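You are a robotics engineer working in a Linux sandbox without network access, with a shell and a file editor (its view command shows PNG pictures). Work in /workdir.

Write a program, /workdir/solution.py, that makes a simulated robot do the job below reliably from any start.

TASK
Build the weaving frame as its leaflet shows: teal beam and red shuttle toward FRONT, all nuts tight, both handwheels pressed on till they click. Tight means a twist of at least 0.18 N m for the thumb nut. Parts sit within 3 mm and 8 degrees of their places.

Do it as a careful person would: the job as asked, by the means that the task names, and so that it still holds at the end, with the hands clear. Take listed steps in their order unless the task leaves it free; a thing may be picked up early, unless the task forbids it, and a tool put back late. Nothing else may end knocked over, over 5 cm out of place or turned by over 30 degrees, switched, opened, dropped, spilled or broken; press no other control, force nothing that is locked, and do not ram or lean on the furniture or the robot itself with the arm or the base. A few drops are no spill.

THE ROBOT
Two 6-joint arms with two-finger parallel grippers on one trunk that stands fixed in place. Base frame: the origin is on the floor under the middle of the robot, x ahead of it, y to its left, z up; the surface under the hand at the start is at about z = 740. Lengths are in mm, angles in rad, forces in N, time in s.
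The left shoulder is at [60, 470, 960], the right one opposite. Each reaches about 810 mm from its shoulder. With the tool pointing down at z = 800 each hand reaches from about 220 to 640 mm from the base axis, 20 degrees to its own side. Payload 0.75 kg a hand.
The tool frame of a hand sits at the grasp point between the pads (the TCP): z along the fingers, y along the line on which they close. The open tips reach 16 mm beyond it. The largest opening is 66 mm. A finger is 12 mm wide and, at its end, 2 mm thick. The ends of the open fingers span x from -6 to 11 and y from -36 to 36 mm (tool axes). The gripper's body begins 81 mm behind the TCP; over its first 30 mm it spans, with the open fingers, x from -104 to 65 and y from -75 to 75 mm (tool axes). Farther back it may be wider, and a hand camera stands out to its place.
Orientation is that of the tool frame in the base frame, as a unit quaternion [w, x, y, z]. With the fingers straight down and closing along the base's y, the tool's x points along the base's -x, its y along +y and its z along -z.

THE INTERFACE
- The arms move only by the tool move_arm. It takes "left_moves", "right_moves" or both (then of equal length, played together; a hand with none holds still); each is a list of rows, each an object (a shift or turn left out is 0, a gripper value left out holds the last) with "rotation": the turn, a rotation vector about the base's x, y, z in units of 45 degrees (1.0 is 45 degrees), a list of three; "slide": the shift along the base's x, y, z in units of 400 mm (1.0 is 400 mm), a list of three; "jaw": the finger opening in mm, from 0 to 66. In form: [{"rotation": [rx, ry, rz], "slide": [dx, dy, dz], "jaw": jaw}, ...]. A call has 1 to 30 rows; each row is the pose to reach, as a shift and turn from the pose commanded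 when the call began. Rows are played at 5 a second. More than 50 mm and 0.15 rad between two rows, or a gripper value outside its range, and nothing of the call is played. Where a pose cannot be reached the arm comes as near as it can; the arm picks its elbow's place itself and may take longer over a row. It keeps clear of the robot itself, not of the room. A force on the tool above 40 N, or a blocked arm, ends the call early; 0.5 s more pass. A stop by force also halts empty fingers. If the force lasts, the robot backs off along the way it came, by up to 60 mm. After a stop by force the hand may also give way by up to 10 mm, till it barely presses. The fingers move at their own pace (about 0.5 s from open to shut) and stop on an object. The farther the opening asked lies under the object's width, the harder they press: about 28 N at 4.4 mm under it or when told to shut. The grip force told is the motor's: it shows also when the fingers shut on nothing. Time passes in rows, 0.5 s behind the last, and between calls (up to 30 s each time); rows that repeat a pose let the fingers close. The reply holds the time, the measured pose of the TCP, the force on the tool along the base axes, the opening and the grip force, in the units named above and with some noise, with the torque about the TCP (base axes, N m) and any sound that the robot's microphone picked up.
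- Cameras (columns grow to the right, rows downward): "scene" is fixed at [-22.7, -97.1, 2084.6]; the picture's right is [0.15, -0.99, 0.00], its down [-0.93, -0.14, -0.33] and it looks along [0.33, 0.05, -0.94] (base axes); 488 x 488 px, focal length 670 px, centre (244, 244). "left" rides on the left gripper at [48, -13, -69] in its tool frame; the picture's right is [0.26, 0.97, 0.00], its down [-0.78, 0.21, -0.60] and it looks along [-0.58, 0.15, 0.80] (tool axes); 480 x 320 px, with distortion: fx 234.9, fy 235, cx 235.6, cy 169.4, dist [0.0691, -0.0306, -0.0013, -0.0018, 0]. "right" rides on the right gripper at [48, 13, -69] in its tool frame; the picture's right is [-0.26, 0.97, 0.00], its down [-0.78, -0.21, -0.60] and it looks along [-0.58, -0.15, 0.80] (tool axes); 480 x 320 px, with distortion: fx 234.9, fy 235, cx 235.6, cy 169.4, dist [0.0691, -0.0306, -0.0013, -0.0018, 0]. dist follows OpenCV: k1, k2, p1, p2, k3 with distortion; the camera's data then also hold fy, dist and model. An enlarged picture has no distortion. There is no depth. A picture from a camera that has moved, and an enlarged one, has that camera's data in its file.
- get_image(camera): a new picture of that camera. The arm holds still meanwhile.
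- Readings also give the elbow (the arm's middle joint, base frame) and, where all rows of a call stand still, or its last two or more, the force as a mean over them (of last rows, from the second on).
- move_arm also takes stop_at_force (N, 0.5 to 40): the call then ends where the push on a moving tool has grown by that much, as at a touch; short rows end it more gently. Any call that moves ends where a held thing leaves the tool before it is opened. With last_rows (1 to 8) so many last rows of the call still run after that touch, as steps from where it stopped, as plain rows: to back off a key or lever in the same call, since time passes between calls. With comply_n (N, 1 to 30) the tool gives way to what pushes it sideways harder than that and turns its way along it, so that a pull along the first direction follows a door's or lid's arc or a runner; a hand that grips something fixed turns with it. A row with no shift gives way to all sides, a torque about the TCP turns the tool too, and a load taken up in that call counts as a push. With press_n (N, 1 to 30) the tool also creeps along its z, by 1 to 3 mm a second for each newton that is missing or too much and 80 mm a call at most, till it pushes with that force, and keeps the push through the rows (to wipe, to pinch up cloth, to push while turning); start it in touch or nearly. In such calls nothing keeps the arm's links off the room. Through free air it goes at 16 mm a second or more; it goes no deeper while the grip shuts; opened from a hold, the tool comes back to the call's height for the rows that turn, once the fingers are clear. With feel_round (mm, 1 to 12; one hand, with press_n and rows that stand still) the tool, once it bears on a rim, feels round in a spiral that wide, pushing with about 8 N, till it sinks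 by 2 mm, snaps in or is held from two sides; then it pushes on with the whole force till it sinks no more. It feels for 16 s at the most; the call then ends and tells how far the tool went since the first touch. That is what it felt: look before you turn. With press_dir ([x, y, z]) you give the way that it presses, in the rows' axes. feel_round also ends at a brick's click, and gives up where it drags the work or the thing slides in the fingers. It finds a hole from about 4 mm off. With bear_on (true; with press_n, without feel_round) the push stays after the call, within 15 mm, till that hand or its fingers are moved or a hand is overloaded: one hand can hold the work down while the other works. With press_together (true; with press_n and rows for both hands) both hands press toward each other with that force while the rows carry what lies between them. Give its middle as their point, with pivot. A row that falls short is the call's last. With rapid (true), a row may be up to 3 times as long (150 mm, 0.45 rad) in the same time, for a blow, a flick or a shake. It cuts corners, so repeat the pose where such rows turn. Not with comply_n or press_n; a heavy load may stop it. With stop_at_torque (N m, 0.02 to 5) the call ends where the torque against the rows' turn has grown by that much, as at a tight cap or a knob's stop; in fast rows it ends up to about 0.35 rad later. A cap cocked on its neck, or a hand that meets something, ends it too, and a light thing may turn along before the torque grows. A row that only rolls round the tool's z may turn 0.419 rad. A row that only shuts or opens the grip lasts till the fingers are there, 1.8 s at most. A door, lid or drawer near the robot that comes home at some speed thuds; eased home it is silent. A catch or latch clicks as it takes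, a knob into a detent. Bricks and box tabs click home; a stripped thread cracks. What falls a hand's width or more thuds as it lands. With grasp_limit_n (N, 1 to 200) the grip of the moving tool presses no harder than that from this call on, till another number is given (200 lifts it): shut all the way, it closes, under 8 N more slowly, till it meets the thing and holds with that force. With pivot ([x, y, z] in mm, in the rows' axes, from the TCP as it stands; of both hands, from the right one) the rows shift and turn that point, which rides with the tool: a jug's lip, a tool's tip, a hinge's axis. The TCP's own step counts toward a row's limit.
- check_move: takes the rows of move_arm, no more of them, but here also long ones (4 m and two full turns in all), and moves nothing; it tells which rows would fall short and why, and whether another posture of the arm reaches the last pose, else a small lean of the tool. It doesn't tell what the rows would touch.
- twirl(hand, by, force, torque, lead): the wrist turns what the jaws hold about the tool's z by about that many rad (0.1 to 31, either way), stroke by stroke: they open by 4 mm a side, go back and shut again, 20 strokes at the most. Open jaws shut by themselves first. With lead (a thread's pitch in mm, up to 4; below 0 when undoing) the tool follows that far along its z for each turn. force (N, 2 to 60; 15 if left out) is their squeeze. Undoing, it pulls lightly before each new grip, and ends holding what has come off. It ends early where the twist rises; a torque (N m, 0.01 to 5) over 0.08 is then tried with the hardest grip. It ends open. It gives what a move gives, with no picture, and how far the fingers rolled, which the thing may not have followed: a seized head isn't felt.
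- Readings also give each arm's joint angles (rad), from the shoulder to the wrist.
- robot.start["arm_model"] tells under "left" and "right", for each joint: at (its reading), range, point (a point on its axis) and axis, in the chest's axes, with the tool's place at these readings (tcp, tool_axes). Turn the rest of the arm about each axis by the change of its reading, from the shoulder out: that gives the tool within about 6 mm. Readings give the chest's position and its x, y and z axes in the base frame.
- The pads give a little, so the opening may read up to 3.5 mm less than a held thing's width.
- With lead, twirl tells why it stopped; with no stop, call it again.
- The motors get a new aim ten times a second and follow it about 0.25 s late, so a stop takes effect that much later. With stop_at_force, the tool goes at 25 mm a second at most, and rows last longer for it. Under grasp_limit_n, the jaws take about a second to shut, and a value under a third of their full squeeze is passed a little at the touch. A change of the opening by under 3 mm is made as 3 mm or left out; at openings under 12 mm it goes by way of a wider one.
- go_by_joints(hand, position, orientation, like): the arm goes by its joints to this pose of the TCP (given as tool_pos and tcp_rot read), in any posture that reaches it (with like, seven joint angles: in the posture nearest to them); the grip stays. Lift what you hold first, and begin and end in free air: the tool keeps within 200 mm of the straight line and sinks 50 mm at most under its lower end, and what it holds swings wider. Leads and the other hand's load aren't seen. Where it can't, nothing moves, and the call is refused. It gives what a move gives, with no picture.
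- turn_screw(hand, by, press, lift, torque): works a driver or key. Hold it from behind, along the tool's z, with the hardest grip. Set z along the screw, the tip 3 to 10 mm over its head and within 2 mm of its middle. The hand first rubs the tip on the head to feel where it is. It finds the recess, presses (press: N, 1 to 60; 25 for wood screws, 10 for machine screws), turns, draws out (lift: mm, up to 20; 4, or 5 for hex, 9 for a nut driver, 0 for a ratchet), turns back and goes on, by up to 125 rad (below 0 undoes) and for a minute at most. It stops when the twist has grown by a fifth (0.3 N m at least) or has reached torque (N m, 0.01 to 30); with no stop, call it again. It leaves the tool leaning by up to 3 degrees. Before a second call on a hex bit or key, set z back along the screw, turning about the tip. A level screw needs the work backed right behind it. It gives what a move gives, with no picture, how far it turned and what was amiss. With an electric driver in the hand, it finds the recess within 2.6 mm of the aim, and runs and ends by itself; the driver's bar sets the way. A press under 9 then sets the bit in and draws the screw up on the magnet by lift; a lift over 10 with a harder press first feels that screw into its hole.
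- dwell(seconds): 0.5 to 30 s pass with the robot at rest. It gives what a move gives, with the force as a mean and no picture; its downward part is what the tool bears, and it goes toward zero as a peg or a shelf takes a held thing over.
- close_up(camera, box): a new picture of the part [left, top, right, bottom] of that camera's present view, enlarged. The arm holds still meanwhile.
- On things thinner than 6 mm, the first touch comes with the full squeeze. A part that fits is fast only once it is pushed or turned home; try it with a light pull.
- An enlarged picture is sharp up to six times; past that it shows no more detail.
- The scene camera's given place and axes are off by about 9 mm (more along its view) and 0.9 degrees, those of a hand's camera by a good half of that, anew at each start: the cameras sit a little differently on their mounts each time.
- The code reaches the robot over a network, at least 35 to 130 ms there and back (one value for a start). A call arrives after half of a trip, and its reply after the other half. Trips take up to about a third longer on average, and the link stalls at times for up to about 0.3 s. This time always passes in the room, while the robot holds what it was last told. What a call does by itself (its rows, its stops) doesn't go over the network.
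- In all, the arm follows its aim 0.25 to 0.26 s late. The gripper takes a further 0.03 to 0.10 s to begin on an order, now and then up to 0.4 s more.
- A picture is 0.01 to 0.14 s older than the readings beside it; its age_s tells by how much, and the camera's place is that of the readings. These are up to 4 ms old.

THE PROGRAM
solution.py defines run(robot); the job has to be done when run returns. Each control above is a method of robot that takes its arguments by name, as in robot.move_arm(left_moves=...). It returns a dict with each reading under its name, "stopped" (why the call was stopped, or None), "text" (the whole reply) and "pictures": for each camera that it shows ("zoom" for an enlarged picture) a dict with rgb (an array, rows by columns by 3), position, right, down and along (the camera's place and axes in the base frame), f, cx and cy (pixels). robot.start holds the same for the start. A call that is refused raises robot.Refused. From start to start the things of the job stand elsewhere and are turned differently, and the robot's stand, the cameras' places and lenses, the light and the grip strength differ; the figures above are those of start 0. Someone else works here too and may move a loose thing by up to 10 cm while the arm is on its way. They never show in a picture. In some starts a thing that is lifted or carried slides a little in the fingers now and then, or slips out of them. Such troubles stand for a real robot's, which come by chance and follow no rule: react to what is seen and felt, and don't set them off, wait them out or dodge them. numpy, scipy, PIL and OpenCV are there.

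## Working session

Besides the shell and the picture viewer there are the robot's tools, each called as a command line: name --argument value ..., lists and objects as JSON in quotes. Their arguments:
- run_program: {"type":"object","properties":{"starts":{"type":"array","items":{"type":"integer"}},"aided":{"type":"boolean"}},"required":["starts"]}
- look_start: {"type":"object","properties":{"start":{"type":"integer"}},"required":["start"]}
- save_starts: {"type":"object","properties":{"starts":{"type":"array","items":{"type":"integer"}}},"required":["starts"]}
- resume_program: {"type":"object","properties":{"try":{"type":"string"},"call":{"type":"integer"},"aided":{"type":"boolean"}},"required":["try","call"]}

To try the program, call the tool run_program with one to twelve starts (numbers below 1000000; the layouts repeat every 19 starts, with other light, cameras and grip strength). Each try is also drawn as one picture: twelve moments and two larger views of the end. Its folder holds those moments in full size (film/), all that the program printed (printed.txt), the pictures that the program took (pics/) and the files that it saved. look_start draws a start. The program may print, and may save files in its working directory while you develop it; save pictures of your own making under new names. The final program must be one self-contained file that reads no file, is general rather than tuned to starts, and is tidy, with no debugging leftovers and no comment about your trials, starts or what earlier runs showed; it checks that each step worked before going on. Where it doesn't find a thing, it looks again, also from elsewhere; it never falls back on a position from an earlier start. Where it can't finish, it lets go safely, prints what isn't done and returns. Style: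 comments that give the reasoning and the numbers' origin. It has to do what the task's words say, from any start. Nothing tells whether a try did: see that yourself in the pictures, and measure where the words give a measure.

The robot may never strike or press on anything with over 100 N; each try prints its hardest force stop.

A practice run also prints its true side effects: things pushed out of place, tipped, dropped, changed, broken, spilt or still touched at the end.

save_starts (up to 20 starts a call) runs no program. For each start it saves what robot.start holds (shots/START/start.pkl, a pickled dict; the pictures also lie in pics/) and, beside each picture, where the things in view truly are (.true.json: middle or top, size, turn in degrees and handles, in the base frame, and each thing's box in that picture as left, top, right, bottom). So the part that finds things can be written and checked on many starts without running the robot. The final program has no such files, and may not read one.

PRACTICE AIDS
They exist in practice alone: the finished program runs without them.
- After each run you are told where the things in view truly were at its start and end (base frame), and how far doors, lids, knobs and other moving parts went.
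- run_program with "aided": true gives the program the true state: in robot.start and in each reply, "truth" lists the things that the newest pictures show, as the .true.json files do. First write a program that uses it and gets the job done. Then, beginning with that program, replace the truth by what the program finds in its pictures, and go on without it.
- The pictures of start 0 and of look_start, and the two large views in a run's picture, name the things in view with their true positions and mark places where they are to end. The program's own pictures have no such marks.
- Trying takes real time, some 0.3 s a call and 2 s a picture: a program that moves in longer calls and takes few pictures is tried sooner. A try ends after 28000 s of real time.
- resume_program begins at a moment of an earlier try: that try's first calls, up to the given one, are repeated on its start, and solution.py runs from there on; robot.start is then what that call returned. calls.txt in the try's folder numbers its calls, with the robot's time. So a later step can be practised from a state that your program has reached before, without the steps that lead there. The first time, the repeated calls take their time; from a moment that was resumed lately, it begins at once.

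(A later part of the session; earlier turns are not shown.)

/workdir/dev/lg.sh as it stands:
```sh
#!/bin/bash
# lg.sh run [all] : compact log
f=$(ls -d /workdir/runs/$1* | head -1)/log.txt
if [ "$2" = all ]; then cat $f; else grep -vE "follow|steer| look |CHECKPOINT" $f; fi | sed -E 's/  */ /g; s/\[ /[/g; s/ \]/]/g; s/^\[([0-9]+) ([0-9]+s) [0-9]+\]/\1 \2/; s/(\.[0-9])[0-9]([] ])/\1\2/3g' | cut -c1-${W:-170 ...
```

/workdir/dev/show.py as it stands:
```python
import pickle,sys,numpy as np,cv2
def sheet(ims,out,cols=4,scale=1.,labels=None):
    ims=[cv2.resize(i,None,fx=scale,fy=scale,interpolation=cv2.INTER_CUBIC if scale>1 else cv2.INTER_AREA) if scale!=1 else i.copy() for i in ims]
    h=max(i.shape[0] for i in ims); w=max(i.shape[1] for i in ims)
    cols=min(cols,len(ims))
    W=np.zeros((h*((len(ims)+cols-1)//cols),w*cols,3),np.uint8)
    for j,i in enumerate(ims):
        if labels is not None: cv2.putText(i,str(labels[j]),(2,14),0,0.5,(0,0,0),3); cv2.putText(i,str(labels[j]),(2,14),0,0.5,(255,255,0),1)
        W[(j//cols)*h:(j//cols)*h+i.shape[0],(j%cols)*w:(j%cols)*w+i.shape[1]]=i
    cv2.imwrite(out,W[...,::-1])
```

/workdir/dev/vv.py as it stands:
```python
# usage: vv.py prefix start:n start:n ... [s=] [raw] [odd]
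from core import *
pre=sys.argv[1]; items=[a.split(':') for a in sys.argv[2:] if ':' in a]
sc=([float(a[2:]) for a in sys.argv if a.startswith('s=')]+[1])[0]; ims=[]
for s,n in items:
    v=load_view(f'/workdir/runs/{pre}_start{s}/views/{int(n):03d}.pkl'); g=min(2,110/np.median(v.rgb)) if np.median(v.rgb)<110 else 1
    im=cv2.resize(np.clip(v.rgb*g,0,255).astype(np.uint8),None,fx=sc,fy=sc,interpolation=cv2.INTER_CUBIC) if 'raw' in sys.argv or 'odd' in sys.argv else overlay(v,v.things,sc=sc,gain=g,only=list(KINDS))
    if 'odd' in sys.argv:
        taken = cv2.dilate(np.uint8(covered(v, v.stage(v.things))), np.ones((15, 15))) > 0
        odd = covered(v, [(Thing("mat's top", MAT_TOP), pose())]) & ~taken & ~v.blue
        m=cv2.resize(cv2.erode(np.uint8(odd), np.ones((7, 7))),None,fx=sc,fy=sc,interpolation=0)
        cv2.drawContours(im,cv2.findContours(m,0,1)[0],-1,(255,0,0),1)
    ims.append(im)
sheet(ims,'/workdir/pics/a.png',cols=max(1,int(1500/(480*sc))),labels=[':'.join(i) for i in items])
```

View /workdir/pics/a.png

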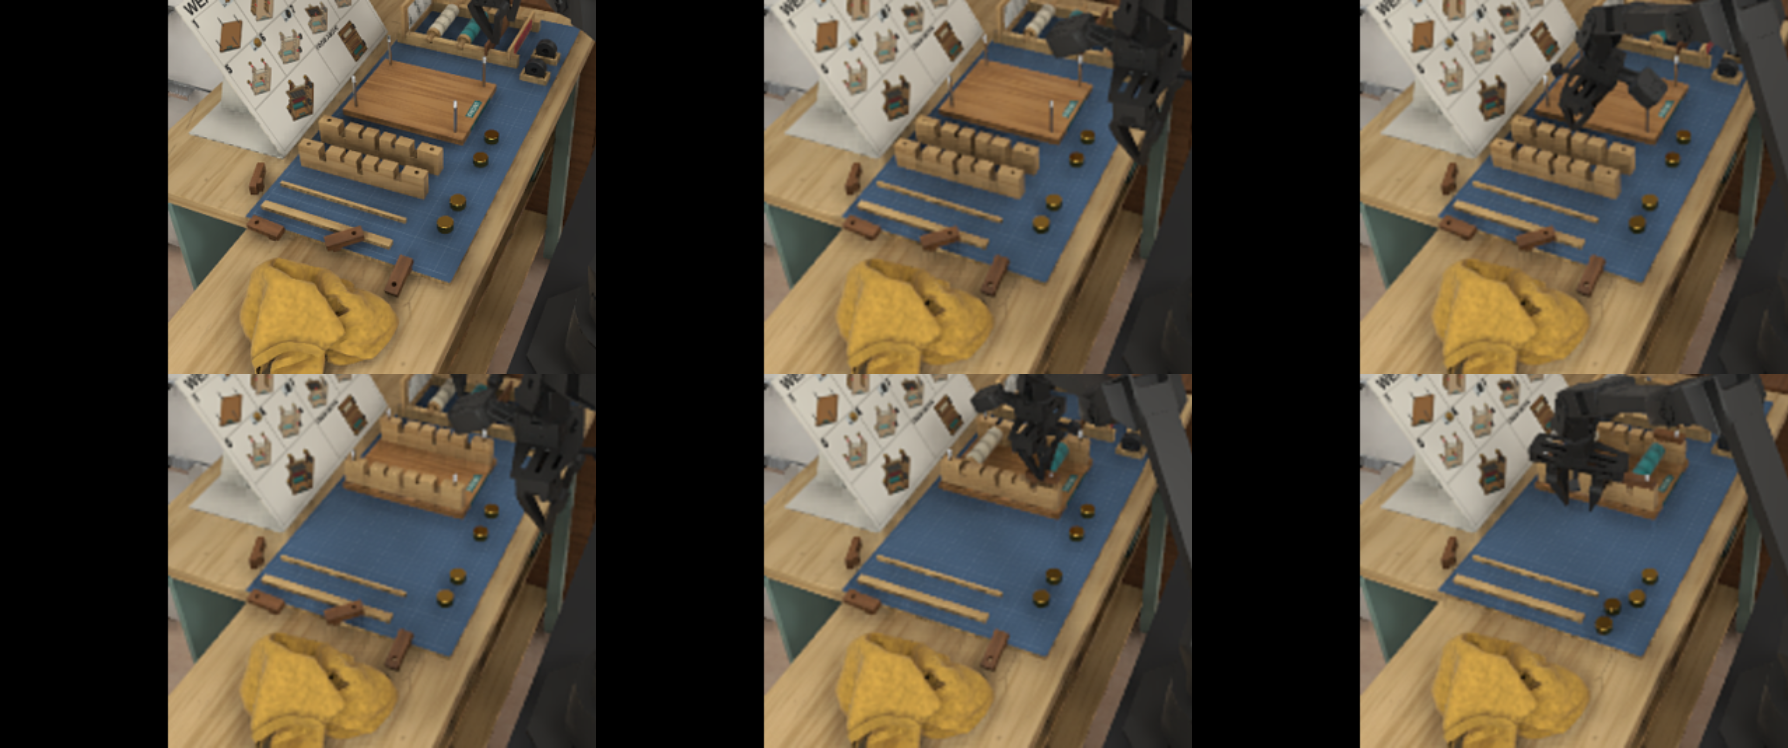

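```bash
cd /workdir/dev; grep -n "TROUBLE\|MOVE\|PLAN" ../runs/064_start109/log.txt | sed -E 's/  */ /g' | cut -c1-150 | sed -n '14,36p'; W=150 ./lg.sh 064_start109 | grep -n " drag \|dragged\|measured\|PLAN" | sed -n '1,200p' | awk -F: '{print $2}' | sed -n '14,75p'
```

```text
599:[432 539s 1087] PLAN [(-38, 115, 4), (-57, 126, -4)] [] 29.96
635:[461 582s 1240] MOVE cap left 3.5 to [ 95. -70.] lean [-0.26 0. -0.97]
692:[502 622s 1361] MOVE nut left 2.31 to [-95. -70.] lean [ 0. 0. -1.]
784:[595 781s 1939] MOVE nut left 2.3 to [-95. 70.] lean [ 0. 0. -1.]
866:[677 925s 2482] MOVE nut left 2.37 to [95. 70.] lean [ 0. 0. -1.]
962:[774 1086s 3007] PLAN [(-42, -19, -9)] [] 18.14
985:[791 1114s 3058] TROUBLE the frame does not follow the hand 
992:[795 1118s 3064] PLAN [(-59, 123, -1)] [] 16.33
1028:[824 1153s 3202] MOVE nut left 2.51 to [ 95. -70.] lean [ 0. 0. -1.]
1033:[827 1158s 3224] TROUBLE the nut is not where it was 
1047:[835 1170s 3246] MOVE nut left 3.06 to [ 95. -70.] lean [ 0. 0. -1.]
1083:[861 1211s 3371] TROUBLE a nut is not on its stud 
1178:[958 1387s 3848] MOVE wheel right 3.14 to [-66. -89.] lean [ 0. 0.26 -0.97]
1183:[961 1395s 3856] TROUBLE the wheel is not where it was 
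1219:[986 1450s 3916] MOVE wheel right 3.43 to [-66. -89.] lean [ 0. 0.5 -0.87]
1224:[989 1458s 3923] TROUBLE the wheel is not where it was 
1257:[1012 1508s 4010] PLAN [(6, 87, 16), (-43, 6, -19)] [] 9.93
1305:[1053 1579s 4234] PLAN [(-35, 3, -6)] [] 11.88
1349:[1091 1645s 4419] MOVE wheel left 8.39 to [-134. -220. 23.4] lean [ 0. -0.71 -0.71]
1354:[1094 1654s 4426] TROUBLE the wheel is not where it was 
1413:[1149 1800s 4579] TROUBLE not to be found: wheel 
1464:[1198 1928s 4724] TROUBLE not to be found: wheel 
1478:[1208 1948s 4745] MOVE wheel right 2.86 to [-66. -89.] lean [ 0. 0.26 -0.97]
449 568s drag 8 [-7.56 8.22 0.7] [7.8 -10.9 -0.4] 0.3 19.4 -0.07
450 569s drag 9 [-8.83 8.48 4.3] [7.3 -10.4 1.2] 0.3 19.4 -0.1
451 570s drag 10 [-8.41 6.83 -0.8] [8.1 -9.6 -0.1] 0.4 19.5 0.03
452 571s drag 11 [-7.8 7.41 0.12] [7.6 -9.1 0.8] 0.4 19.5 0.03
453 572s drag 12 [-7.42 8.8 3.69] [8.9 -9.8 0.8] 0.4 19.5 0.07
454 573s drag 13 [-5.82 9.52 11.7] [9.1 -9.3 -0.0] 0.3 19.4 0.06
455 574s drag 14 [0.7 1.93 0.25] [8.0 -10.1 0.2] 0.3 19.4 -0.24
456 575s dragged [-0.61 -1.93 2.5]
461 582s measured [3.97 -2.76 38.4]
591 777s >> 'stopped in row 3 (left hand)
673 921s >> 'stopped in row 5 (left hand)
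770 1082s >> 'stopped in row 4 (left hand)
774 1086s PLAN [(-42, -19, -9)] [] 18.14
782 1104s drag 0 [2.15 -10.1 -23.03] [-0.6 2.5 1.9] -0.1 19.4 0.43
783 1105s drag 0 [1.92 -10.04 -22.5] [-5.7 9.0 8.0] 0.1 19.4 0.52
784 1106s drag 0 [1.52 -10.03 -20.1] [-12.5 15.8 14.5] 0.1 19.4 0.88
785 1107s drag 0 [1.26 -9.92 -18.9] [-16.3 23.0 17.8] 0.1 19.5 1.56
786 1108s dragged [5.65 142.65 236.4]
791 1114s measured [5.52 142.59 240.3]
795 1118s PLAN [(-59, 123, -1)] [] 16.33
802 1131s drag 0 [-10.07 0.05 -33.8] [-0.8 1.0 3.3] 0.1 19.4 0.1
803 1132s drag 0 [-9.95 -0.07 -33.0] [10.0 -8.9 3.7] 0.1 19.4 0.04
804 1133s drag 0 [-5.3 -2.21 -9.45] [12.5 -10.6 2.9] 0.2 19.4 0.08
805 1134s drag 1 [-14.51 -2.37 -39.4] [13.1 -9.0 0.9] 0.1 19.4 -0.16
806 1135s drag 2 [-10.44 -2.95 -34.6] [12.8 -7.2 1.8] 0.0 19.4 0.04
807 1136s drag 2 [-5.41 -3.7 -14.95] [12.3 -5.6 1.7] 0.1 19.4 0.03
808 1137s drag 3 [-5.09 -3.63 -10.7] [14.0 -5.4 1.5] 0.1 19.4 -0.0
809 1138s drag 3 [-4.73 -3.32 -7.3] [12.9 -2.1 1.2] 0.2 19.4 0.3
810 1139s drag 3 [-1.34 -2.75 2.7] [13.4 -2.9 2.5] -0.0 19.4 0.24
811 1140s drag 3 [16.25 6.75 43.7] [4.2 0.2 -2.0] -0.1 19.4 0.25
812 1141s drag 3 [18.91 8.12 42.3] [-1.7 3.8 -1.0] -0.3 19.4 0.59
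813 1142s drag 3 [18.98 8.15 32.] [-9.6 7.1 1.8] -0.2 19.4 0.77
814 1143s drag 3 [18.85 8.07 28.0] [-15.1 8.9 4.] -0.3 19.4 0.94
815 1144s drag 3 [18.84 8.01 25.9] [-16.3 7.2 -1.] -0.3 19.5 0.89
816 1145s drag 3 [18.78 7.95 26.2] [-15.9 4.1 -4.9] -0.3 19.5 0.86
817 1146s drag 3 [18.64 7.78 28.6] [-17.7 5.4 -7.9] -0.3 19.5 0.68
819 1148s dragged [7.89 7.46 29.0]
824 1153s measured [7.67 9.96 30.6]
953 1381s >> 'stopped in row 9 (left hand)
1012 1508s PLAN [(6, 87, 16), (-43, 6, -19)] [] 9.93
1020 1546s drag 0 [5.57 9.63 -52.5] [-0.4 1.9 3.4] 0.0 19.4 -0.02
1021 1546s drag 0 [6.3 8.55 -15.83] [-0.0 -4.9 -0.1] 0.5 19.4 -0.06
1022 1548s drag 0 [6.09 7.47 5.5] [-0.4 -8.7 0.0] 0.5 19.4 0.03
1023 1548s drag 0 [6.29 5.5 20.02] [-1.4 -11.3 0.2] 0.3 19.5 0.36
1024 1549s drag 0 [5.86 4.16 19.8] [-1.5 -13.3 2.0] 0.2 19.4 0.2
1025 1550s drag 1 [8.26 8.08 -34.9] [-2.3 -12.0 2.7] 0.0 19.4 0.29
1026 1551s drag 2 [6.9 6.73 -61.59] [-4.2 -9.0 1.7] -0.0 19.4 0.3
1027 1552s drag 4 [9.87 6.64 -115.3] [-7.6 -2.9 0.6] -0.1 19.4 -0.08
1028 1553s drag 5 [5.26 5.15 -82.2] [-6.9 0.0 1.3] 0.2 19.4 0.05
1029 1554s drag 6 [6.07 6.06 -62.3] [-6.8 0.5 0.2] 0.2 19.4 -0.05
1030 1555s drag 6 [4.87 4.36 -22.7] [-8.5 -1.5 2.6] 0.6 19.7 -0.02
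1031 1556s drag 7 [10.14 8.35 -39.4] [-9.6 -1.7 3.1] 0.5 19.8 0.18
1032 1557s drag 8 [4.9 2.81 -50.75] [-8.8 0.3 1.9] 0.2 19.4 0.05
1033 1558s drag 9 [10.27 5.52 -65.8] [-9.3 1.6 1.2] 0.5 19.4 0.09
1034 1559s drag 10 [8.17 3.98 -52.6] [-10.4 1.3 1.5] 0.3 19.4 0.04
1035 1560s drag 10 [5.67 3.07 -7.3] [-11.4 1.8 3.5] 0.5 19.7 0.07
1036 1561s drag 11 [6.64 1.96 -46.6] [-11.1 3.2 2.5] 0.2 19.4 0.25
1037 1562s drag 12 [8.23 4. -56.93] [-8.7 1.1 -0.2] 0.2 19.4 0.12
1038 1563s drag 13 [13.2 5.48 -66.08] [-11.9 2.9 3.4] 0.5 19.5 -0.08
1039 1564s drag 14 [-1.47 -3.17 -0.6] [-10.7 3.8 2.0] 0.2 19.4 0.05
1040 1565s drag 14 [-1.57 -3.1 2.07] [-9.9 4.3 0.5] -0.0 19.4 0.03
1041 1566s drag 14 [-1.68 -3.08 2.3] [-12. 5.5 2.9] 0.1 19.4 0.04
```

View /workdir/runs/064_start109/film.png

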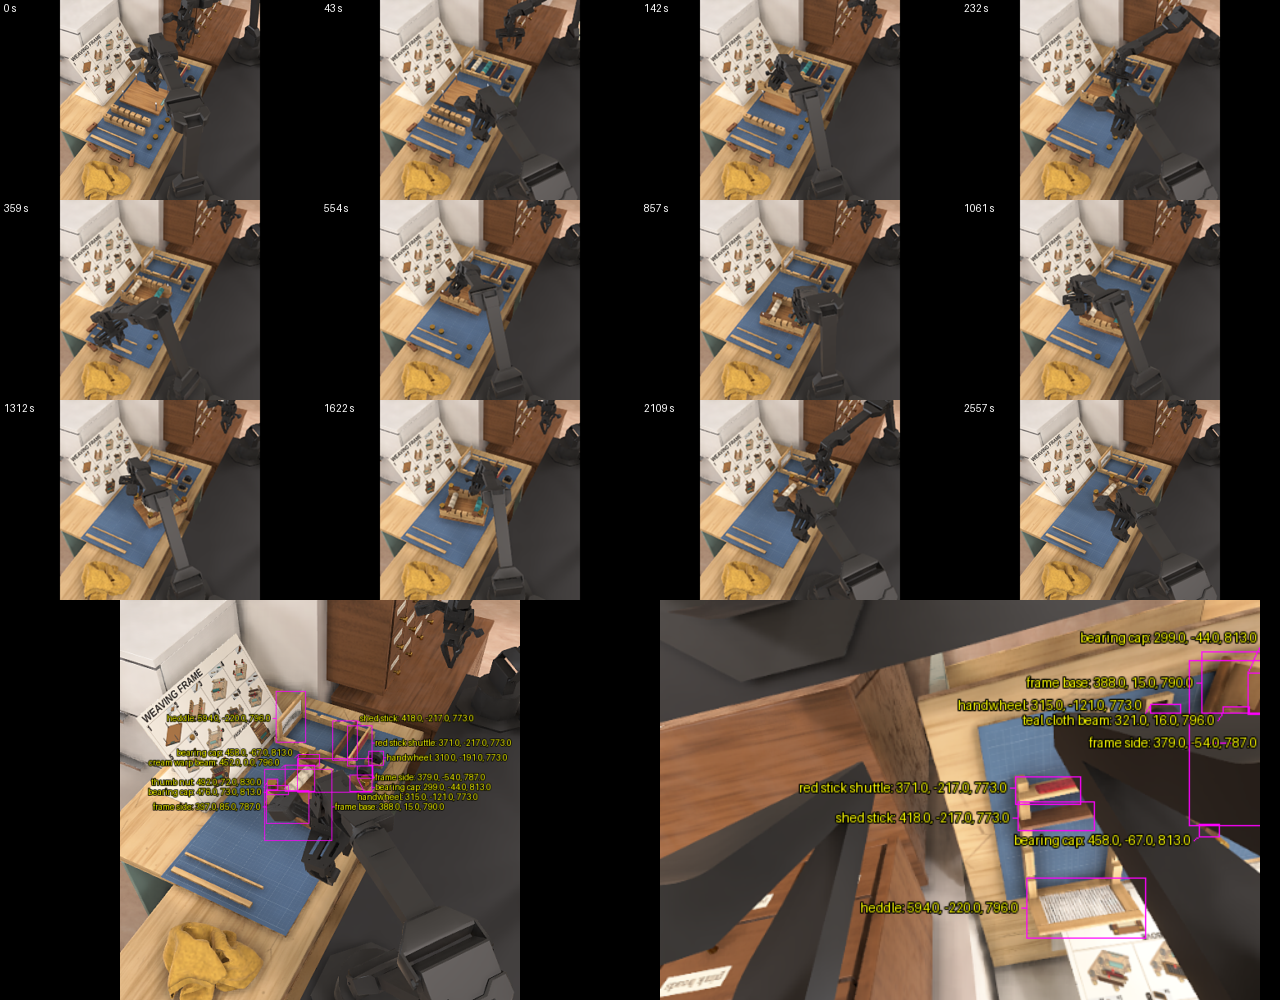

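```bash
cd /workdir/dev; W=200 ./lg.sh 064_start109 all | awk '$1>=795 && $1<=836' | grep -v "steer" | cut -c1-200 | head -60; sed -n '803,822p' ../runs/064_start109/calls.txt | cut -c1-260
```

```text
795 1118s #123 look left True [0.3 -0. -0.3 -0.4 0.7 -0.1] 1 0.54
795 1118s frame 0.96 [-0. -0.04 -0.1 -6.6 -2.7 -0.1]
795 1118s measure base 12 tries 0 0.92 [0.01 0.1 -0.1 -0.1 -0.2 -0.3]
795 1118s CHECKPOINT 795
795 1118s PLAN [(-59, 123, -1)] [] 16.33
796 1126s follow left 27 [-1.68 -2.03 -0.6 0.2 -6.1 -5.1] [-4.0 4.9 0.4]
797 1126s #124 look left True [-0.3 0.1 -0.2 -0. -1.7 -0.3] 1 0.54
797 1126s measure base 12 tries 0 0.77 [0.1 -0.21 0.0 0.2 -0.2 -0.2]
797 1126s odd 0.0
798 1128s follow left 5 [0.21 0.47 1.8 -3.4 2.2 1.5] [0.6 0.7 0.9]
801 1130s reached [0.76 0.08 -0.1]
802 1131s drag 0 [-10.07 0.05 -33.8] [-0.8 1.0 3.3] 0.1 19.4 0.1
803 1132s drag 0 [-9.95 -0.07 -33.0] [10.0 -8.9 3.7] 0.1 19.4 0.04
804 1133s drag 0 [-5.3 -2.21 -9.45] [12.5 -10.6 2.9] 0.2 19.4 0.08
805 1134s drag 1 [-14.51 -2.37 -39.4] [13.1 -9.0 0.9] 0.1 19.4 -0.16
806 1135s drag 2 [-10.44 -2.95 -34.6] [12.8 -7.2 1.8] 0.0 19.4 0.04
807 1136s drag 2 [-5.41 -3.7 -14.95] [12.3 -5.6 1.7] 0.1 19.4 0.03
808 1137s drag 3 [-5.09 -3.63 -10.7] [14.0 -5.4 1.5] 0.1 19.4 -0.0
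809 1138s drag 3 [-4.73 -3.32 -7.3] [12.9 -2.1 1.2] 0.2 19.4 0.3
810 1139s drag 3 [-1.34 -2.75 2.7] [13.4 -2.9 2.5] -0.0 19.4 0.24
811 1140s drag 3 [16.25 6.75 43.7] [4.2 0.2 -2.0] -0.1 19.4 0.25
812 1141s drag 3 [18.91 8.12 42.3] [-1.7 3.8 -1.0] -0.3 19.4 0.59
813 1142s drag 3 [18.98 8.15 32.] [-9.6 7.1 1.8] -0.2 19.4 0.77
814 1143s drag 3 [18.85 8.07 28.0] [-15.1 8.9 4.] -0.3 19.4 0.94
815 1144s drag 3 [18.84 8.01 25.9] [-16.3 7.2 -1.] -0.3 19.5 0.89
816 1145s drag 3 [18.78 7.95 26.2] [-15.9 4.1 -4.9] -0.3 19.5 0.86
817 1146s drag 3 [18.64 7.78 28.6] [-17.7 5.4 -7.9] -0.3 19.5 0.68
819 1148s dragged [7.89 7.46 29.0]
821 1151s follow left 6 [-0.52 -0.73 -1.2 2.8 3.9 -2.8] [-0.1 -0.4 -1.]
822 1151s #125 look left True [-0.1 0.9 -0.5 0.6 -1.9 15.7] 105 0.54
822 1151s measure base 12 tries 0 0.77 [0.1 2.17 -0.1 0.2 0.6 5.2]
823 1153s follow left 6 [-1.75 0.32 2.8 -7.5 0.8 4.9] [3.4 -3.6 0.5]
824 1153s #126 look left True [-0.9 0.8 0.1 -0.4 -0.2 15.3] 110 0.54
824 1153s frame 0.77 [-0.21 0.3 0.0 0.7 -3.5 -2.9]
824 1153s measure base 12 tries 0 0.77 [-0.12 -0.0 0.0 0.0 -0.1 -0.7]
824 1153s measured [7.67 9.96 30.6]
824 1153s CHECKPOINT 824
824 1153s MOVE nut left 2.51 to [95. -70.] lean [0. 0. -1.]
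825 1156s lagging [0.43 -0.38 -5.4 3.0 2.8 -0.3] [0.4 0.1 2.3 -0.0 0.7 -0.1]
826 1158s follow left 11 [0.74 -0.57 -5.3 2.8 2.5 -0.4] [3. -2.2 -0.7]
827 1158s #127 look left False [-4.6 0.3 0. -0. 1.1 14.3] 240 0.54
827 1158s measure nut 1 tries 12 0.08 [-2.26 -0.4 -0.1 4.2 -13.8 -0.0]
827 1158s TROUBLE the nut is not where it was 
827 1158s CHECKPOINT 827
830 1163s follow left 9 [1.45 0.2 1.58 1.5 -5.1 -10.2] [-2.5 4. -1.2]
831 1163s #128 look left False [-2.1 0.8 -0. 0.2 -0.3 15.2] 129 0.54
831 1163s frame 0.81 [1.64 -2.1 -0.3 4.5 -3.3 -9.7]
831 1163s measure base 12 tries 0 0.84 [-0.15 0.0 -0.0 0.0 -0.1 -1.5]
832 1165s follow left 9 [-1.27 0.82 -0.0 -0.9 6.2 7.4] [2.6 -1.8 -0.4]
833 1165s #129 look left False [-4.7 0.4 0.3 -0.9 1.6 14.4] 210 0.55
833 1165s measure nut 1 tries 6 0.06 [-0.34 0.0 -0.0 0.1 -2.2 -0.0]
834 1170s follow left 21 [0.19 0.38 0.9 7.5 1. 1.2] [0.2 -0.4 1.5]
835 1170s #130 look left False [-2.9 0.3 0.6 -0.9 5.5 15.1] 157 0.54
835 1170s measure nut 1 tries 21 0.35 [18.36 6.6 7.7 -154.2 308.4 2.3]
835 1170s found nut 0.78 [-76.7 345.5 8.4] [-0. -0. 1.] 180
835 1170s CHECKPOINT 835
835 1170s MOVE nut left 3.06 to [95. -70.] lean [0. 0. -1.]
836 1175s follow left 16 [-2.73 0.52 -1. 1.5 11.1 -0.4] [-1.2 0.3 0.0]
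803 1131.9 s move_arm
804 1132.9 s move_arm
805 1133.9 s move_arm
806 1134.8 s move_arm
807 1135.8 s move_arm
808 1136.8 s move_arm
809 1137.8 s move_arm
810 1138.8 s move_arm
811 1139.8 s move_arm
812 1140.7 s move_arm
813 1141.7 s move_arm
814 1142.7 s move_arm
815 1143.7 s move_arm
816 1144.6 s move_arm
817 1145.6 s move_arm
818 1146.6 s move_arm
819 1148.0 s move_arm
820 1148.9 s move_arm
821 1150.7 s move_arm
822 1150.8 s close_up
```

```bash
cd /workdir/dev; grep -n "MOVE" ../runs/064_start103/log.txt | sed -E 's/  */ /g' | cut -c1-120 | tail -14 | head -5; W=165 ./lg.sh 064_start103 | awk '/MOVE shed/{c++} c>=1' | head -75
```

```text
1197:[995 1460s 4122] MOVE wheel right 4.24 to [-66. -89.] lean [ 0. 0.26 -0.97]
1239:[1027 1514s 4276] MOVE heddle right 2.41 to [0. 0.] lean [ 0. -0.5 -0.87]
1438:[1187 1705s 4863] MOVE shuttle right 3.75 to [-30. 0.] lean [ 0. 0. -1.]
1499:[1225 1771s 5002] MOVE shed stick right 3.99 to [30. 0.] lean [ 0. -0.26 -0.97]
1713:[1396 1991s 5487] MOVE shed stick left 4.67 to [30. 0.] lean [ 0. 0. -1.]
1225 1771s MOVE shed stick right 3.99 to [30. 0.] lean [0. -0.26 -0.9]
1229 1782s measure shed stick 1 tries 0 0.96 [0.1 1.09 0.3 4.9 17.7 0.1]
1229 1782s odd 0.0
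1234 1787s reached [-0.95 0.53 -0.3]
1235 1788s gripped 4.7 6
1237 1789s measure shed stick 1 tries 0 0.87 [1.19 1.1 1.0 61.3 -3.1 -11.5]
1239 1800s watch 52
1242 1806s measure base 17 tries 0 0.82 [-0.3 -0.4 0.03 -0.2 -0.0 5.9]
1242 1806s measure base 17 tries 0 0.72 [0.22 0.7 0.1 0.1 0.2 -2.3]
1242 1806s measure shed stick 1 tries 12 0.35 [-0.58 0.6 -1.3 28.4 -8.2 0.3]
1242 1806s ends [np.float64(0.56), np.float64(0.54), np.float64(0.38), np.float64(0.52), np.float64(0.38)] [1.98 -0.58 -0.4 -25.0 -75.9 5.2]
1242 1806s peck 0 height 33.25 False [-1.21 0.8 -33.2 -0.4 -3.5 5.5]
1243 1808s lagging [3.08 3.56 4.4 15.9 -12.1 -1.0] [0.9 0.7 1.2 0.1 0.9 -0.4]
1253 1817s lowered 14.1 of 15.5 owed 2.42 [1.14 0.9 -14.1 13.3 -0.2 0.5] [-3. -2.6 1.4]
1255 1817s measure base 17 tries 0 0.81 [-0.2 -0.66 -0.0 -0.1 0.0 2.7]
1255 1817s measure base 17 tries 0 0.76 [-0.08 0.2 0.2 0.3 -0.1 -3.6]
1255 1817s measure shed stick 1 tries 12 0.5 [0.89 -0.11 -0.6 -17.6 0.3 13.1]
1255 1817s ends [np.float64(0.73), np.float64(0.7), np.float64(0.74), np.float64(0.69), np.float64(0.76)] [-2.44 -9.03 -0.3 -14.9 -58.2 -17.2]
1255 1817s peck 1 height 9.81 True [-2.49 -1.6 -9.8 32.2 1.0 -26.1]
1256 1820s lagging [-1.96 -3.35 -3.6 -13.0 10.2 -2.3] [0.9 0.7 1.1 0.1 0.9 -0.3]
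1271 1832s lowered 15.92 of 15.5 owed 10.62 [-0.2 -0.8 -15.9 -0.1 -2.4 -1.2] [-1.0 0.3 3.1]
1273 1832s measure base 17 tries 0 0.73 [0.15 -0.1 -0.1 -0.1 0.0 4.5]
1273 1832s measure base 17 tries 0 0.71 [-0.25 -0.5 0.0 0.6 0.2 0.4]
1273 1832s measure shed stick 1 tries 12 0.53 [1.93 2.4 -4.6 79.9 -34.7 34.9]
1273 1832s ends [np.float64(0.73), np.float64(0.7), np.float64(0.75), np.float64(0.68), np.float64(0.76)] [-2.09 -8.92 -1.2 -12.0 -82.3 -31.2]
1273 1832s peck 2 height 7.55 True [-2.45 -6.9 -7.5 -80.4 27.0 -20.2]
1294 1852s lowered 7.46 of 0.0 owed 8.47 [0.2 -0.5 -7.4 11.7 -0.8 -0.2] [-4.6 -6.9 7.2]
1295 1854s sliding [0.54 1.92 -0.] [0.3 1. 0.0] [-1.3 -4.1 8.2]
1296 1855s sliding [1.09 3.85 -0.] [0.6 1.9 -0.2] [-3.3 -4.2 6.0]
1297 1856s sliding [1.63 5.77 -0.] [1.2 3.2 -0.1] [-4.2 -7.3 8.5]
1297 1856s slid [1.63 5.77 -0.] [1.2 3.2 -0.1] False [-4.2 -7.3 8.5]
1305 1863s lowered 7.1 of 0 owed 9.04 [-0.91 -1.2 -7.1 -2.0 0.0 0.4] [0.6 -1.7 8.9]
1306 1864s sliding [-0.48 -1.71 0.] [-0.6 -0.6 -0.0] [4.0 5.9 0.3]
1307 1866s sliding [-0.97 -3.41 0.] [-1.1 -2.6 0.1] [2.2 3.3 1.3]
1308 1867s sliding [-1.45 -5.12 0.] [-2.4 -5.0 0.3] [-0.1 1. 1.4]
1309 1868s sliding [-1.93 -6.83 0.] [-2.5 -6.1 0.4] [0.6 1.4 1.0]
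1310 1870s sliding [-2.41 -8.54 0.] [-3.0 -7.0 0.7] [1.5 4.8 0.6]
1311 1871s sliding [-2.9 -10.24 0.] [-3.94 -9.7 0.9] [2.9 4.4 0.1]
1312 1873s sliding [-3.38 -11.95 0.] [-4.0 -12.0 0.9] [1.8 3.8 1.7]
1312 1873s slid [-3.38 -11.95 0.] [-4.0 -12.0 0.9] False [1.8 3.8 1.7]
1321 1880s lowered 8.39 of 0 owed 11.17 [-0.2 -0.1 -8.3 1.8 1.6 -1.5] [-2.6 -2.8 3.7]
1322 1882s sliding [0.53 1.89 -0.] [-0. 1.2 -0.2] [-1.3 -3.4 7.4]
1323 1883s sliding [1.07 3.78 -0.] [0.8 2.5 -0.3] [-1.9 -4.6 6.8]
1324 1884s sliding [1.6 5.67 -0.] [1.6 5.46 -0.7] [-0.6 -2.9 5.1]
1325 1886s sliding [2.14 7.55 -0.] [2.2 6.6 -0.7] [-0.4 -0.9 6.2]
1326 1887s sliding [2.67 9.44 -0.] [2.9 8.4 -0.9] [-0.4 -1.7 5.4]
1327 1888s sliding [3.21 11.33 -0.] [2.9 9.5 -1.1] [-4.4 -7.3 6.8]
1328 1890s sliding [3.74 13.22 -0.] [4.0 12.1 -1.6] [-0.3 -0.5 7.7]
1329 1891s sliding [4.27 15.11 -0.] [4.0 13.2 -1.5] [-2.3 -5.3 5.8]
1330 1892s sliding [4.81 17. -0.] [4.52 14.7 -5.9] [-1.5 -2.7 5.5]
1330 1892s slid [4.81 17. -0.] [4.52 14.7 -5.9] False [-1.5 -2.7 5.5]
1335 1897s lowered 2.11 of 0 owed 6.09 [-0.1 0.0 -2.1 0.8 -0.5 0.0] [-2.8 -6.4 7.2]
1336 1898s sliding [-0.51 -1.79 0.] [-0.7 -1.2 0.0] [4.4 6.7 0.2]
1337 1899s sliding [-1.01 -3.58 0.] [-1.1 -1.5 0.6] [4.3 6.9 -2.8]
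1338 1901s sliding [-1.52 -5.36 0.] [-1.4 -2.1 0.8] [4.5 7.5 -1.7]
1339 1902s sliding [-2.02 -7.15 0.] [-1.4 -2.3 1.1] [4.7 8.7 -2.7]
1339 1902s slid [-4.55 -16.09 0.] [-1.4 -2.3 1.1] True [4.7 8.7 -2.7]
1341 1904s sliding [0.46 1.64 -0.] [0.3 0.6 -2.6] [-3.2 -6.2 6.1]
1341 1904s slid [0.46 1.64 -0.] [0.3 0.6 -2.6] False [-3.2 -6.2 6.1]
1347 1910s lowered 1.99 of 0 owed 8.0 [-0.42 -0.5 -1.9 -1.6 0.7 1.2] [-3.7 -5.0 8.4]
1349 1910s measure base 17 tries 0 0.71 [0.16 0.0 -0.1 -0.2 -0.0 -4.0]
1349 1910s measure base 17 tries 0 0.73 [-0.14 -0.1 0.0 0.5 0.1 1.4]
1349 1910s measure shed stick 1 tries 8 0.59 [3.94 6.6 -5.7 219.1 -82.7 54.4]
1349 1910s ends [np.float64(0.75), np.float64(0.75), np.float64(0.72), np.float64(0.78), np.float64(0.71)] [-1.95 -8.96 -2.4 -3.5 -40.4 -21.1]
1349 1910s peck 3 height -6.73 False [-6.25 -14.1 6.7 -207.4 72.1 -28.8]
1373 1933s lowered 0.26 of 0.0 owed 5.8 [-0.61 -1.3 -0.2 20.6 21.4 -4.1] [2.0 6.7 7.1]
1376 1937s measure base 17 tries 0 0.72 [0.24 0.2 -0.1 -0.1 0.1 -1.5]
1376 1937s SEATED? shed stick [[0.36, 0.28, 0.31, 0.32, 0.36, 0.32, 0.21, 0.22]]
1381 1956s measure base 17 tries 0 0.65 [-0.02 0.4 -0.1 0.0 0.1 -2.0]
1381 1956s SEATED? shed stick [[0.37, 0.28, 0.3, 0.32, 0.36, 0.34, 0.2, 0.22], [0.21, 0.25, 0.18, 0.21, 0.17, 0.25, 0.13, 0.16]]
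1383 1964s lagging [-2.55 4.37 -2.1 4.2 1.8 8.9] [0.6 -0.6 2.1 -0. 1.5 0.6]
1386 1969s frame 0.68 [0.24 0.1 0.4 -0.2 -1.1 -2.4]
1386 1969s measure base 17 tries 0 0.77 [-0.01 -0.0 0.1 -0.1 -0.2 -0.1]
1388 1976s measure base 17 tries 0 0.65 [-0.26 0.1 -0.0 -0.0 0.1 1.2]
1388 1976s SEATED? shed stick [[0.35, 0.29, 0.31, 0.32, 0.36, 0.34, 0.19, 0.23], [0.21, 0.24, 0.17, 0.2, 0.17, 0.25, 0.12, 0.16], [0.21, 0.28, 0.22, 0.16, 0.16, 0.15
```

```bash
cd /workdir/dev; W=165 ./lg.sh 064_start103 all | awk '$1>=1236 && $1<=1400' | grep " look " | cut -c1-40 | tr '\n' ';'; W=165 ./lg.sh 064_start103 | awk '$1>=1388 && $1<=1430' | cut -c1-150 | grep -v "measure base"
```

```text
1237 1789s #172 look right True [-0.4 0.;1241 1806s #173 look left True [-0.4 -0.;1242 1806s #174 look right True [-0. -0.;1254 1817s #175 look left True [-0. -0.1;1255 1817s #176 look right True [0.2 -0.;1272 1832s #177 look left True [-0. 0.1 ;1273 1832s #178 look right True [-0.1 -0;1348 1910s #179 look left True [-0.2 -0.;1349 1910s #180 look right True [-0.1 -0;1376 1937s #181 look left True [-0.3 -0.;1381 1956s #182 look right True [0.6 -0.;1386 1969s #183 look left False [0. 0. 0;1388 1976s #184 look left True [-0.2 0.1;1390 1981s #185 look left False [0. 0. 0;1394 1989s #186 look left False [0. 0. 0;1396 1991s #187 look left False [0. 0. 0;1399 1998s #188 look left True [0. -0.8 ;1388 1976s SEATED? shed stick [[0.35, 0.29, 0.31, 0.32, 0.36, 0.34, 0.19, 0.23], [0.21, 0.24, 0.17, 0.2, 0.17, 0.25, 0.12, 0.16], [0.21, 0.28, 0.22, 0
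1390 1981s SEATED? shed stick [[0.35, 0.29, 0.3, 0.32, 0.35, 0.33, 0.18, 0.23], [0.21, 0.24, 0.17, 0.23, 0.17, 0.24, 0.13, 0.16], [0.22, 0.29, 0.22, 0
1390 1981s TROUBLE the shed stick does not sit in its place 
1394 1989s frame 0.83 [0.17 0.6 0.4 -2.5 0.9 8.4]
1396 1991s measure shed stick 1 tries 6 0.51 [-0.13 0.2 -0.0 4.3 13.3 -25.2]
1396 1991s MOVE shed stick left 4.67 to [30. 0.] lean [0. 0. -1.]
1399 1998s measure shed stick 1 tries 9 0.69 [4.74 -1.5 0.2 43.1 135.2 -35.0]
1399 1998s odd 0.0
1399 1998s TROUBLE the shed stick lies otherwise than planned for 
1403 2003s frame 0.73 [0.03 -0.8 1.7 -4.0 2.1 -7.6]
1405 2005s measure shed stick 1 tries 6 0.57 [-0.71 0.2 0.0 -22.2 -64.0 15.1]
1405 2005s MOVE shed stick left 3.5 to [30. 0.] lean [0. 0. -1.]
1407 2006s measure shed stick 1 tries 12 0.44 [-2.92 1.0 0.0 -19.4 -50.4 -18.3]
1407 2006s TROUBLE the shed stick is not where it was 
1411 2011s frame 0.74 [-0.26 -0.7 0.4 -2.2 1.9 0.2]
1413 2013s found shed stick 0.7 [-31.2 -12. 58.7] [0.19 0.28 0.9] -18
1413 2013s TROUBLE no way to bring the shed stick to its place 
1417 2048s lagging [0.97 5.05 -7.3 31.5 13.4 -1.9] [1.0 0.6 0.9 0.0 1.5 2.0]
1419 2049s frame 0.7 [0.29 -0.16 0.4 -1.5 1.5 1.8]
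1421 2051s found shed stick 0.71 [-13.8 -17.6 58.6] [0.04 0.3 0.9] -18
1421 2051s MOVE shed stick left 4.55 to [30. 0.] lean [0. 0. -1.]
1423 2054s measure shed stick 1 tries 12 0.37 [11.12 -2.8 0.1 -3.5 -9.2 49.9]
1423 2054s TROUBLE the shed stick is not where it was 
1427 2059s frame 0.79 [-0.14 -0.0 0.6 0.4 0.7 -1.4]
```

```bash
cd /workdir/dev; python vv.py 064 103:173 103:175 103:177 103:179 103:181 103:174 103:176 103:178 103:180 raw
```

```text
(no output)
```

View /workdir/pics/a.png

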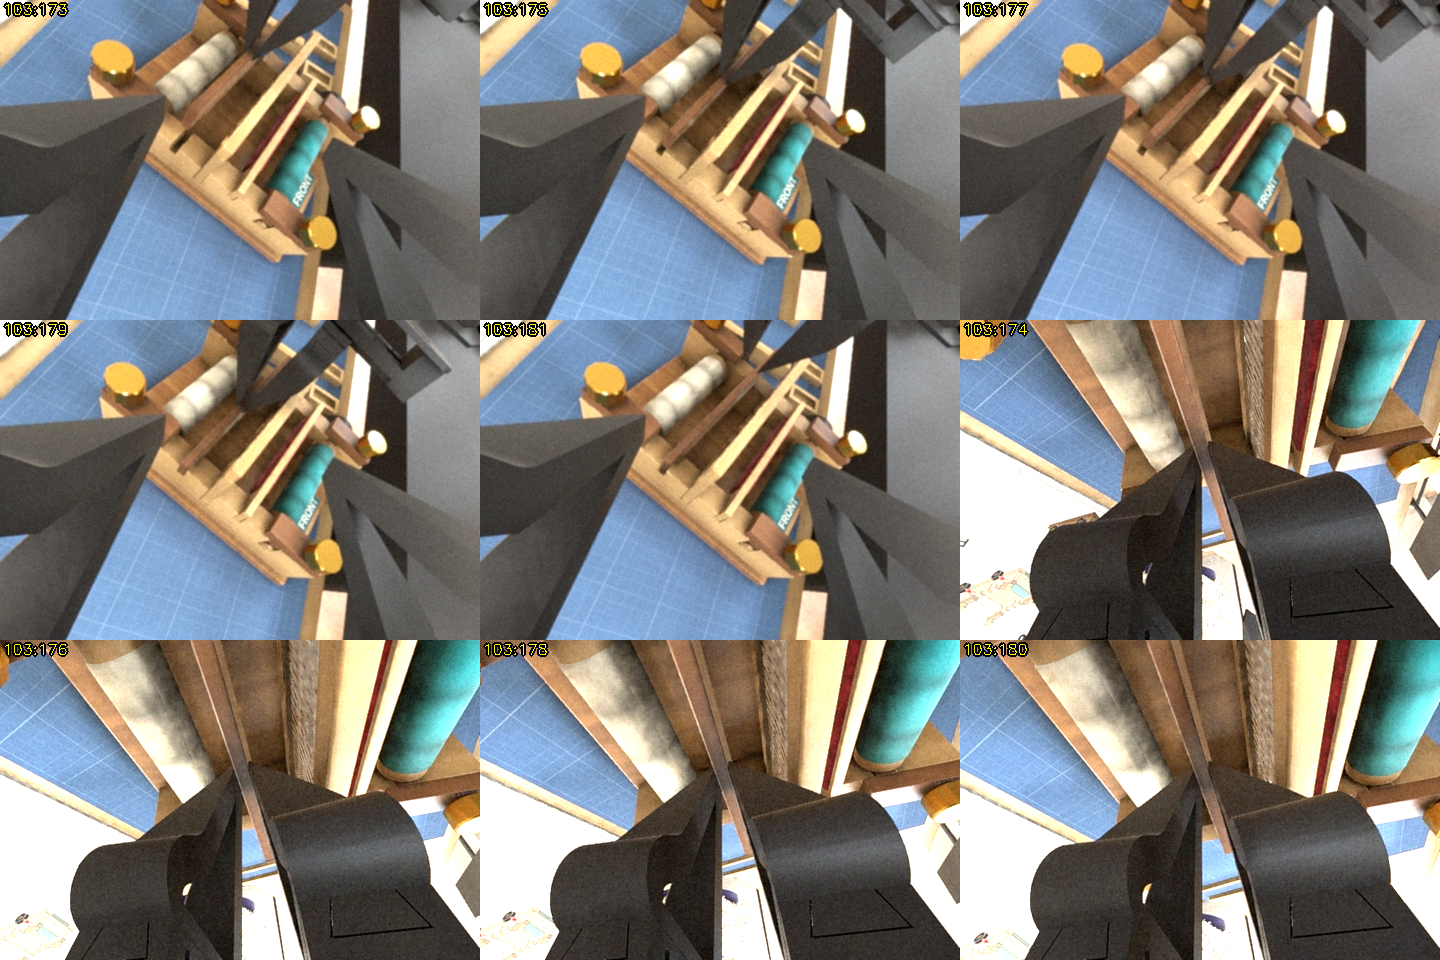

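```bash
cd /workdir/dev; python vv.py 064 103:172 103:173 103:174 103:175 103:181 103:182 s=1.5; cat core.py | head -60
```

```text
import sys,os,pickle,time,json,glob
sys.path.insert(0,'/workdir/dev')
for f in sorted(glob.glob('/workdir/src/*.py')): exec(compile(open(f).read(),f,'exec'))
np.set_printoptions(suppress=True,linewidth=200)
def log(*a,view=None): print(*[round(float(x),2) if isinstance(x,(float,np.floating)) else np.round(x,2) if isinstance(x,np.ndarray) else x for x in a])
from show import sheet
campose=camera_pose; VERBOSE=False
def load_view(path):
    d=pickle.load(open(path,'rb')); d['rgb']=cv2.imdecode(d['rgb'],1) if d['rgb'].ndim<3 else d['rgb']; v=View(dict(rgb=d['rgb'],f=d['f'],cx=d['centre'][0]+.5,cy=d['centre'][1]+.5),d['T'],d['tint'])
    v.riders=[(Thing(n,fingers_shape(w) if n=='fingers' else BODY if n=='body' else SHAPES[n],T),T) for n,T,w in d['riders']]; v.things=[Thing(n,SHAPES[n],T) for n,T in d.get('things',[])]; return v
def overlay(view,things,sc=2,only=None,gain=1):
    im=cv2.resize(np.clip(view.rgb*gain,0,255).astype(np.uint8),None,fx=sc,fy=sc,interpolation=cv2.INTER_CUBIC)
    st=view.stage(things)
    for t,_ in st:
        if only and t.name not in only or t.name in('table','body'): continue
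        e=Edges(view,st,t,1.5,spacing=4./sc)
        if not e.count: continue
        off,w=e.nearest(np.zeros(e.count),1.3)
        for (u,v),ww in zip(view.project(e.points),w):
            cv2.circle(im,(int(round(((u+.5)*sc-.5)*16)),int(round(((v+.5)*sc-.5)*16))),12,(0,255,0) if ww>.25 else (255,0,255),-1,cv2.LINE_AA,4)
    return im
```

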